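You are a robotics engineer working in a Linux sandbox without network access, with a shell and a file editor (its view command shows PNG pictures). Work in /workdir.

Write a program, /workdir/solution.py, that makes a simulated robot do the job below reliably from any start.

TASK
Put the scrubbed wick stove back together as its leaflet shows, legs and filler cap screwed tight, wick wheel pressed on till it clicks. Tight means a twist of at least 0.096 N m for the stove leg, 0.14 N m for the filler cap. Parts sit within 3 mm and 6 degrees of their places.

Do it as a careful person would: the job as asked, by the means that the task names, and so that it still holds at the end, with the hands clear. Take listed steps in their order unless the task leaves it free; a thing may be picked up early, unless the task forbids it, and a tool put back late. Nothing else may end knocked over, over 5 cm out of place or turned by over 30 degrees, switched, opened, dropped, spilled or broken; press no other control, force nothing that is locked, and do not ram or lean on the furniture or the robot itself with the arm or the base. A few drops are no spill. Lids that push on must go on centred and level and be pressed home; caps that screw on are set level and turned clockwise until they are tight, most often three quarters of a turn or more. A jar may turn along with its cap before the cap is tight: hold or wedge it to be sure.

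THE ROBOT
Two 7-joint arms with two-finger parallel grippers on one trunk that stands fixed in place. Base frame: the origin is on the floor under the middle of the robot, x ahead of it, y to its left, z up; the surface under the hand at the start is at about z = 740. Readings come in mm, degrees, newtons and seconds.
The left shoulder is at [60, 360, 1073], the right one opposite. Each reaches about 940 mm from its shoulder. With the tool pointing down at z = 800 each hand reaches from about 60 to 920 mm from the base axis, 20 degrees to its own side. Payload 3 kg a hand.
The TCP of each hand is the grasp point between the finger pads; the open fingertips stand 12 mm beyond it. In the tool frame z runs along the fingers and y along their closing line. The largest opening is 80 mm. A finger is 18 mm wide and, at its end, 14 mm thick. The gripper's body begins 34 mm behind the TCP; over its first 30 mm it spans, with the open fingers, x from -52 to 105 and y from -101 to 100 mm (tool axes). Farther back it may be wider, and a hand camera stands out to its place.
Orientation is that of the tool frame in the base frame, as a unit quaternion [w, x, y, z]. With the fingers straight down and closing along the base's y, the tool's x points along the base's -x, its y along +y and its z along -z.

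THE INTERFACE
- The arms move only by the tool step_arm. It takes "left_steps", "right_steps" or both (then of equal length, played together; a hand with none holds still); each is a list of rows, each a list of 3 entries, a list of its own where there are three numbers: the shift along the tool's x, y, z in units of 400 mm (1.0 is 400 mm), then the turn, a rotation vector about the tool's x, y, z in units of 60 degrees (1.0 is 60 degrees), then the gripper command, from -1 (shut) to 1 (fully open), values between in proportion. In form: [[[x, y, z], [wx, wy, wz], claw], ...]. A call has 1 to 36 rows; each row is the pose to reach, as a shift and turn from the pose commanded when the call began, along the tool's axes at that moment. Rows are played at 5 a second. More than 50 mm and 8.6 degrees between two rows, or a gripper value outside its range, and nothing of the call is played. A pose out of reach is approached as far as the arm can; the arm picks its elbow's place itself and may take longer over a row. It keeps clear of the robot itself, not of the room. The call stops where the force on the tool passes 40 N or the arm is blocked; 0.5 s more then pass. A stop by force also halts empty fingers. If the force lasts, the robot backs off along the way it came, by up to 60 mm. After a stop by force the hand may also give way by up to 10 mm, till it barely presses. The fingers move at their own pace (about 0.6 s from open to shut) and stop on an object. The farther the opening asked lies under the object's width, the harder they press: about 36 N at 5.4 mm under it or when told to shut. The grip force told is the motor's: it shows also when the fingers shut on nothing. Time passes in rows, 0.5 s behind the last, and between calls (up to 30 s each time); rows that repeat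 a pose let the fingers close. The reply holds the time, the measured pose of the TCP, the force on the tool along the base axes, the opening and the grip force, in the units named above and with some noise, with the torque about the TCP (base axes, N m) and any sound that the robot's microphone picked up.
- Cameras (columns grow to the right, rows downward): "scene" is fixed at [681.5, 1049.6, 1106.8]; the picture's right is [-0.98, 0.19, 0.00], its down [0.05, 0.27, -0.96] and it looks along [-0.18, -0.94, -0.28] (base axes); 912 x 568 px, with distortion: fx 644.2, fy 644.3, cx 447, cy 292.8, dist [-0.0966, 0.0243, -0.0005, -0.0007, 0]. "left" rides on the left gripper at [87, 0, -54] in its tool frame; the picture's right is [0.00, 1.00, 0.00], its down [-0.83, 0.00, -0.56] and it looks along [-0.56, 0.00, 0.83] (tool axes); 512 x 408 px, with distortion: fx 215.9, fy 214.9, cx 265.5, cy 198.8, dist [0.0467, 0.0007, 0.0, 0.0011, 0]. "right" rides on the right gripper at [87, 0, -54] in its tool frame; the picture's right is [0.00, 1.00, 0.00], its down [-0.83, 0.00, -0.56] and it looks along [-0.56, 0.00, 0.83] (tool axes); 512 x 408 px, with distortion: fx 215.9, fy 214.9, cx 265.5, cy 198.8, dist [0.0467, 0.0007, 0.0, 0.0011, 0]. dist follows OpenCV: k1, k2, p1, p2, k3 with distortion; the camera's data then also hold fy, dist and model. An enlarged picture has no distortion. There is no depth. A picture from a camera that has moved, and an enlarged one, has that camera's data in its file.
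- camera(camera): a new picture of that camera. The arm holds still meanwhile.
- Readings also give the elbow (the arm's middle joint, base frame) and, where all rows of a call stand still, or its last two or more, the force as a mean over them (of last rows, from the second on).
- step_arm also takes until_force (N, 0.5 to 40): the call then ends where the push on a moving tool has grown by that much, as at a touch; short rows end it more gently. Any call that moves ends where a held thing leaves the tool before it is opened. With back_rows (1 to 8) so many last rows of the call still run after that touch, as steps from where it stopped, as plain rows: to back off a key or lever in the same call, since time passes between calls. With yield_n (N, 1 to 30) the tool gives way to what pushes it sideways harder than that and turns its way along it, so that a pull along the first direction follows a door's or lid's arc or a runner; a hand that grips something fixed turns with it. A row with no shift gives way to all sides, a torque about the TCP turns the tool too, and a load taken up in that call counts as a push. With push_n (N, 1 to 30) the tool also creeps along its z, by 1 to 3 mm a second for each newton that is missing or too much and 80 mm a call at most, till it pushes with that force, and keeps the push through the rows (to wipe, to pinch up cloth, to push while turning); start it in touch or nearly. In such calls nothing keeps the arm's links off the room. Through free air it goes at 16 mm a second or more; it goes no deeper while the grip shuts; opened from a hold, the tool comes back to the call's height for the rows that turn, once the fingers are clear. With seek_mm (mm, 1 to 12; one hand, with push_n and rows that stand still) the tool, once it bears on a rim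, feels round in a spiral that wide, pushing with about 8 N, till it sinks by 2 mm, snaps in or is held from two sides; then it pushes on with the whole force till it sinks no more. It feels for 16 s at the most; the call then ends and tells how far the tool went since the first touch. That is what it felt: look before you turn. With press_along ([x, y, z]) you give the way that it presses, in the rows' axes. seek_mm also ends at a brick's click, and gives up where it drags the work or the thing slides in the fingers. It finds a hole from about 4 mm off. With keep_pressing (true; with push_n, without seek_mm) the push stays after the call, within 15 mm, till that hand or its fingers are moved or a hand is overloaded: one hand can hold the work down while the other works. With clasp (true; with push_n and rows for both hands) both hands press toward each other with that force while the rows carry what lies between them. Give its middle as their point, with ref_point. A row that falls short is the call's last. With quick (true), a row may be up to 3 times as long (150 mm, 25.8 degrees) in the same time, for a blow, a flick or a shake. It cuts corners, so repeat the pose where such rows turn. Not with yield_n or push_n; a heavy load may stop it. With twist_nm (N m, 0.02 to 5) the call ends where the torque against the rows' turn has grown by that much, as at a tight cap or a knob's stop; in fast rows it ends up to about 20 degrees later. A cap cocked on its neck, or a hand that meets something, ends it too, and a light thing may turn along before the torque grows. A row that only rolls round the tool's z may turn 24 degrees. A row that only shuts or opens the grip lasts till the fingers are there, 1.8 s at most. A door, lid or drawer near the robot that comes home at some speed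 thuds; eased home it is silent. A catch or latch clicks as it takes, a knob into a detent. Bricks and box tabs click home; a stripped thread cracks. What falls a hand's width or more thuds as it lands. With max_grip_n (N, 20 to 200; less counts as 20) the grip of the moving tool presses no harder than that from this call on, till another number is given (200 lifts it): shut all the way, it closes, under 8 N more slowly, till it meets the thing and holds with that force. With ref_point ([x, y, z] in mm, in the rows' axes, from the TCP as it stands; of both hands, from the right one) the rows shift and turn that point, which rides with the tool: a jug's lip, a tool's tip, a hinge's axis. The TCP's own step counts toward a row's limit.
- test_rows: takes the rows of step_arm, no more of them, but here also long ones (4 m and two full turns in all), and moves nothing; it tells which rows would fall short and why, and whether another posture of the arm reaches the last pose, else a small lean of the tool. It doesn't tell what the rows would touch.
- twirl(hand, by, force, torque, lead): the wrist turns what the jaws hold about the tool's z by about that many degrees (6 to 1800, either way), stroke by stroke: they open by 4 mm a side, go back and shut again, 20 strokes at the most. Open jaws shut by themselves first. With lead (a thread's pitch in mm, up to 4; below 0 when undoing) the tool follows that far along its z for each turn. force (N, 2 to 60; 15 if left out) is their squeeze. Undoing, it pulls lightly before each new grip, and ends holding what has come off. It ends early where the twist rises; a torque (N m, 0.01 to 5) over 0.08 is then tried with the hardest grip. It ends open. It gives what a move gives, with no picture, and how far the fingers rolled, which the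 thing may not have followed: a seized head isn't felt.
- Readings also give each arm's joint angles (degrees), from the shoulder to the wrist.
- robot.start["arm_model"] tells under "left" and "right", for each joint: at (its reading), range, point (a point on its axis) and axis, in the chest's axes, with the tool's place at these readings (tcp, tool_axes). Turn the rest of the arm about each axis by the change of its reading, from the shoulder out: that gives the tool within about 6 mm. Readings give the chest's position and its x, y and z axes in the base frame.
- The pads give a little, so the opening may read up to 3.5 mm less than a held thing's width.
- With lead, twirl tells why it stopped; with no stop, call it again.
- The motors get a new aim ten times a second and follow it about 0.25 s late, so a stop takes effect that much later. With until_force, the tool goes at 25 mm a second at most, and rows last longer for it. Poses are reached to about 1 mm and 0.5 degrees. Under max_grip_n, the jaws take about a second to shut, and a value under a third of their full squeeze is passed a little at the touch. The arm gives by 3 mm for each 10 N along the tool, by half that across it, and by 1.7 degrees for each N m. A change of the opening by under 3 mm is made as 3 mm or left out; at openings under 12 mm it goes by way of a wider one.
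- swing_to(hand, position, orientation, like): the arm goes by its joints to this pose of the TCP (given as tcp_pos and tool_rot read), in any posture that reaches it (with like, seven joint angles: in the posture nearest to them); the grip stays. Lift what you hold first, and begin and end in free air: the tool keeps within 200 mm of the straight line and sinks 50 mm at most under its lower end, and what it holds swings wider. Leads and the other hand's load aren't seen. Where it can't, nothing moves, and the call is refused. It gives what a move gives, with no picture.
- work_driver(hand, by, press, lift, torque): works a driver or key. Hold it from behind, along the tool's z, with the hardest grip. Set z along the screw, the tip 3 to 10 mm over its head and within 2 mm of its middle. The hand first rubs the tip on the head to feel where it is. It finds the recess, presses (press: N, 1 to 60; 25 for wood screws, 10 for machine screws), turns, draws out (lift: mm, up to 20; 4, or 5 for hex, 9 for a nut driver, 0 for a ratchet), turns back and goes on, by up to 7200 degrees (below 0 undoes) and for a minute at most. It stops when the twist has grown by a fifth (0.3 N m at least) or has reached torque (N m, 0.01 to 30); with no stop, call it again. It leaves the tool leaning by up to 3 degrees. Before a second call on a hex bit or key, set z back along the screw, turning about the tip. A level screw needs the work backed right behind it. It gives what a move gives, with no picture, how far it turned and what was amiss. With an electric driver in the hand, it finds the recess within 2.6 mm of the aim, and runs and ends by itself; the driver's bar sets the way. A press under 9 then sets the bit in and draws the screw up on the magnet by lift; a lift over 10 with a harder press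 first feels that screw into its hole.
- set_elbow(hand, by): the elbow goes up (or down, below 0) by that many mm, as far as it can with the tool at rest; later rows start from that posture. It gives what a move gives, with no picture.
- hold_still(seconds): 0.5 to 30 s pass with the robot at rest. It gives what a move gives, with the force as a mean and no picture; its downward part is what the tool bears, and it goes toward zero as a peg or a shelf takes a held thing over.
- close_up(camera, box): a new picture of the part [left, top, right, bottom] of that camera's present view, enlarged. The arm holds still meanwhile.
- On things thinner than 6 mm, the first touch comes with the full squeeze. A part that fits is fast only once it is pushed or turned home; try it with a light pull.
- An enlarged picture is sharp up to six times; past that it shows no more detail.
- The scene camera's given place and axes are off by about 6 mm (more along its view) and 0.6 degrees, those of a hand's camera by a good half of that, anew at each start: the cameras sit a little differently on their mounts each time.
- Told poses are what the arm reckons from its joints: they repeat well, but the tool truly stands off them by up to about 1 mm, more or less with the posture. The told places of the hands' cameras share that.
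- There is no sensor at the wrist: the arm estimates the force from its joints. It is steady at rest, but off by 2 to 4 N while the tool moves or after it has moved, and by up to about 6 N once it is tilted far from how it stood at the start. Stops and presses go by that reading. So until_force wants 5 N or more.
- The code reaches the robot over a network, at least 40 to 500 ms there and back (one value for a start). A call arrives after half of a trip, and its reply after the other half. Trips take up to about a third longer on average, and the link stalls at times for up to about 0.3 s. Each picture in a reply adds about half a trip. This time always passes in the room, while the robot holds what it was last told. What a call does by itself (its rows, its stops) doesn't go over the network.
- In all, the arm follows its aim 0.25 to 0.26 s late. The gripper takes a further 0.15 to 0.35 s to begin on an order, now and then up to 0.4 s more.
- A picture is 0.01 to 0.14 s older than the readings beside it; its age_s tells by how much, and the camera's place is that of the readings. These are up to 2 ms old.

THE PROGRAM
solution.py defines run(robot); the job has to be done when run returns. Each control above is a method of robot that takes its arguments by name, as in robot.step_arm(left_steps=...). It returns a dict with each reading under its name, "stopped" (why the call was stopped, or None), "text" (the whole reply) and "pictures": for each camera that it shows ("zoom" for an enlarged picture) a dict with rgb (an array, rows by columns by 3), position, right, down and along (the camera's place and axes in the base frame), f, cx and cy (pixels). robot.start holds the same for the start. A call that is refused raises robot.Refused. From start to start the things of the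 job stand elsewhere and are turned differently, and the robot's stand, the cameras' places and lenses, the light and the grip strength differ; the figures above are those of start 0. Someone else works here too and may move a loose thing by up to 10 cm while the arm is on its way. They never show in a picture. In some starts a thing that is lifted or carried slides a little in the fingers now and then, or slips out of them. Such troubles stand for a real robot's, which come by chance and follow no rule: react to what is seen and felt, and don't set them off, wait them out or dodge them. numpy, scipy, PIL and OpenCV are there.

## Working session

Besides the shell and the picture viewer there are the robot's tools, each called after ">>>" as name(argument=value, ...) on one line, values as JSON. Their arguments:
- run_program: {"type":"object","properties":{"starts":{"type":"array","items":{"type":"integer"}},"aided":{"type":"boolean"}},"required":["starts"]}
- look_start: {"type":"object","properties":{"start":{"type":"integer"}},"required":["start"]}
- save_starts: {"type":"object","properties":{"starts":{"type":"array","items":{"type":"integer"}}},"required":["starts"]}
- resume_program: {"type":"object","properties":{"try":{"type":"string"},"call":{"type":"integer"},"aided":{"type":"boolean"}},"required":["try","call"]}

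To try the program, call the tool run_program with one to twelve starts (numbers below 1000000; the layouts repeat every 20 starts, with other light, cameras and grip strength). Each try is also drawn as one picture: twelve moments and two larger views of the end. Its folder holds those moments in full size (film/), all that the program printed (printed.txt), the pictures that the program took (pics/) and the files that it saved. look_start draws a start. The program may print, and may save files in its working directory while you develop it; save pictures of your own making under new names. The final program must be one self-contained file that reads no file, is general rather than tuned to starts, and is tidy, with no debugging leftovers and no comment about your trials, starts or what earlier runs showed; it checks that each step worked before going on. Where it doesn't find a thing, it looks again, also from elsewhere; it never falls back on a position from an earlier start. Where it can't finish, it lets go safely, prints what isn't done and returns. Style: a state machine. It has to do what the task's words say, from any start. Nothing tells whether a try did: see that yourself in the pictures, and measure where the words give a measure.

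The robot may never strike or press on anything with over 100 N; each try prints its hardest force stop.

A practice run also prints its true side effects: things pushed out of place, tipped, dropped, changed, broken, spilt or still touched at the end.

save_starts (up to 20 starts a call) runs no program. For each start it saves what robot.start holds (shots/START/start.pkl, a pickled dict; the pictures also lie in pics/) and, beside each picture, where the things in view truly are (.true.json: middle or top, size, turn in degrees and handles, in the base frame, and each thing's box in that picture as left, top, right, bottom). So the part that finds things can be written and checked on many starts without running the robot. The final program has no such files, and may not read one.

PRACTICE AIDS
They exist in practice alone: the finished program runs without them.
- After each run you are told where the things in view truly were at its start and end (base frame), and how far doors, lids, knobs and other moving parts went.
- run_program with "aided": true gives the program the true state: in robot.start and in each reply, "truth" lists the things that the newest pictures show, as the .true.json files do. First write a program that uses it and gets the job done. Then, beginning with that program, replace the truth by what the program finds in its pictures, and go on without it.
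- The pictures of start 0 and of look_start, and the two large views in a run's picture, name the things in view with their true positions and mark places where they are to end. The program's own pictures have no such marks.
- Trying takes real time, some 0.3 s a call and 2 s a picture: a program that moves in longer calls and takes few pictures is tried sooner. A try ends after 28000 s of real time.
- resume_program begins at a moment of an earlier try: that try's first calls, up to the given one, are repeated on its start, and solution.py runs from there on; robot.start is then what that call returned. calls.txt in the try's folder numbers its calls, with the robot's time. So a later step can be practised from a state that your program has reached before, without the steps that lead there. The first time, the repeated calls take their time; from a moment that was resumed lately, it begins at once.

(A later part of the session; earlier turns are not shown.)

View /tmp/m700.png

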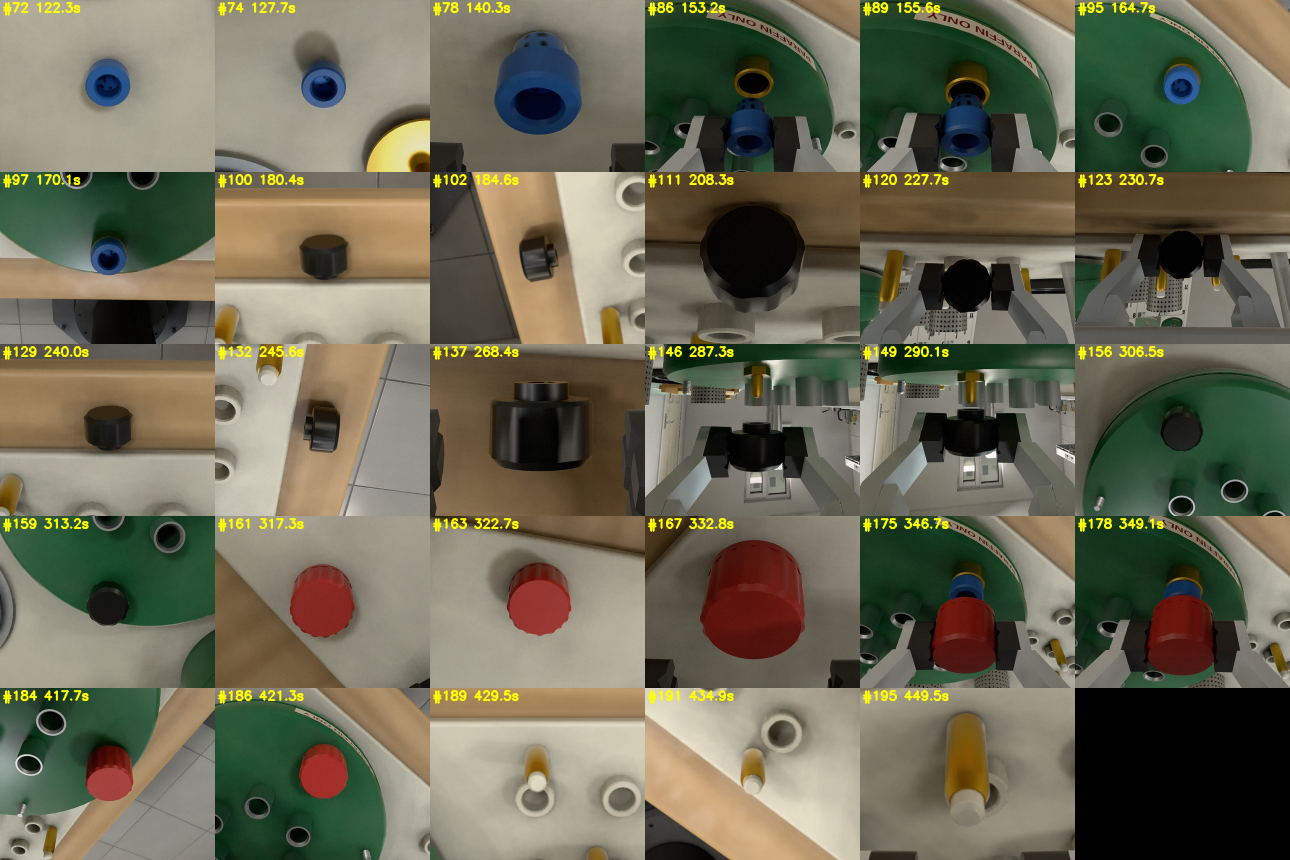

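View /tmp/m704.png

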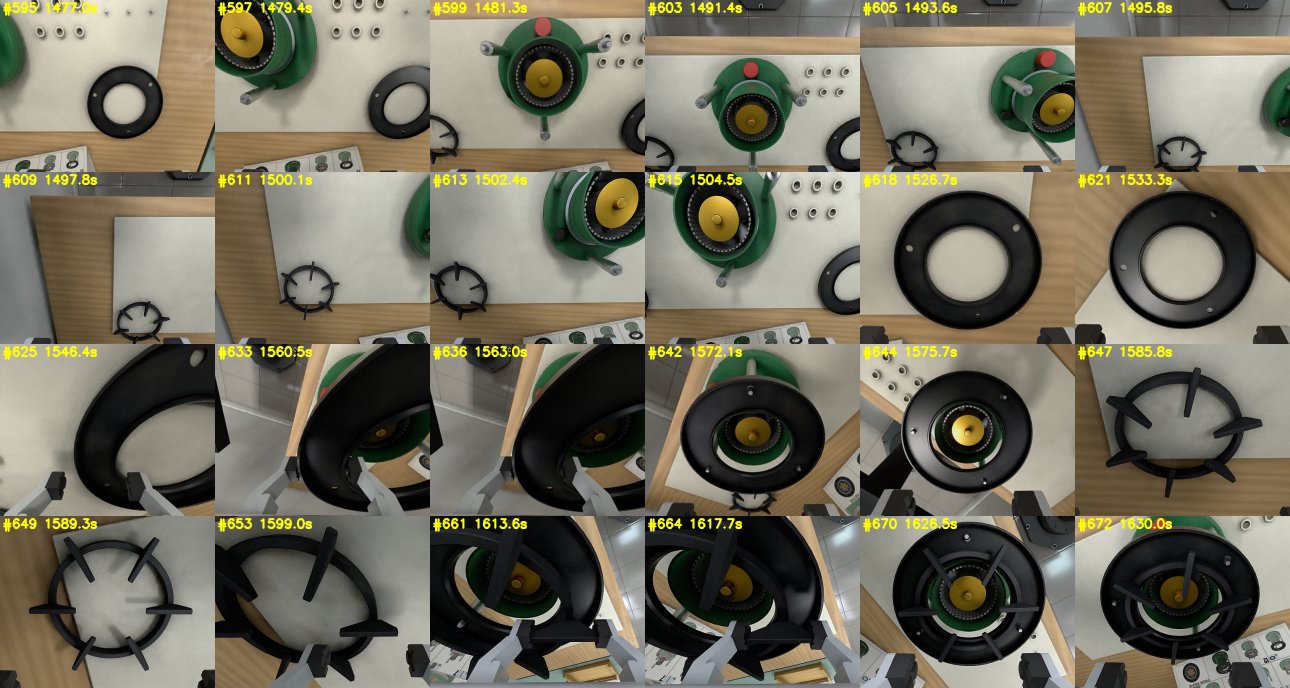

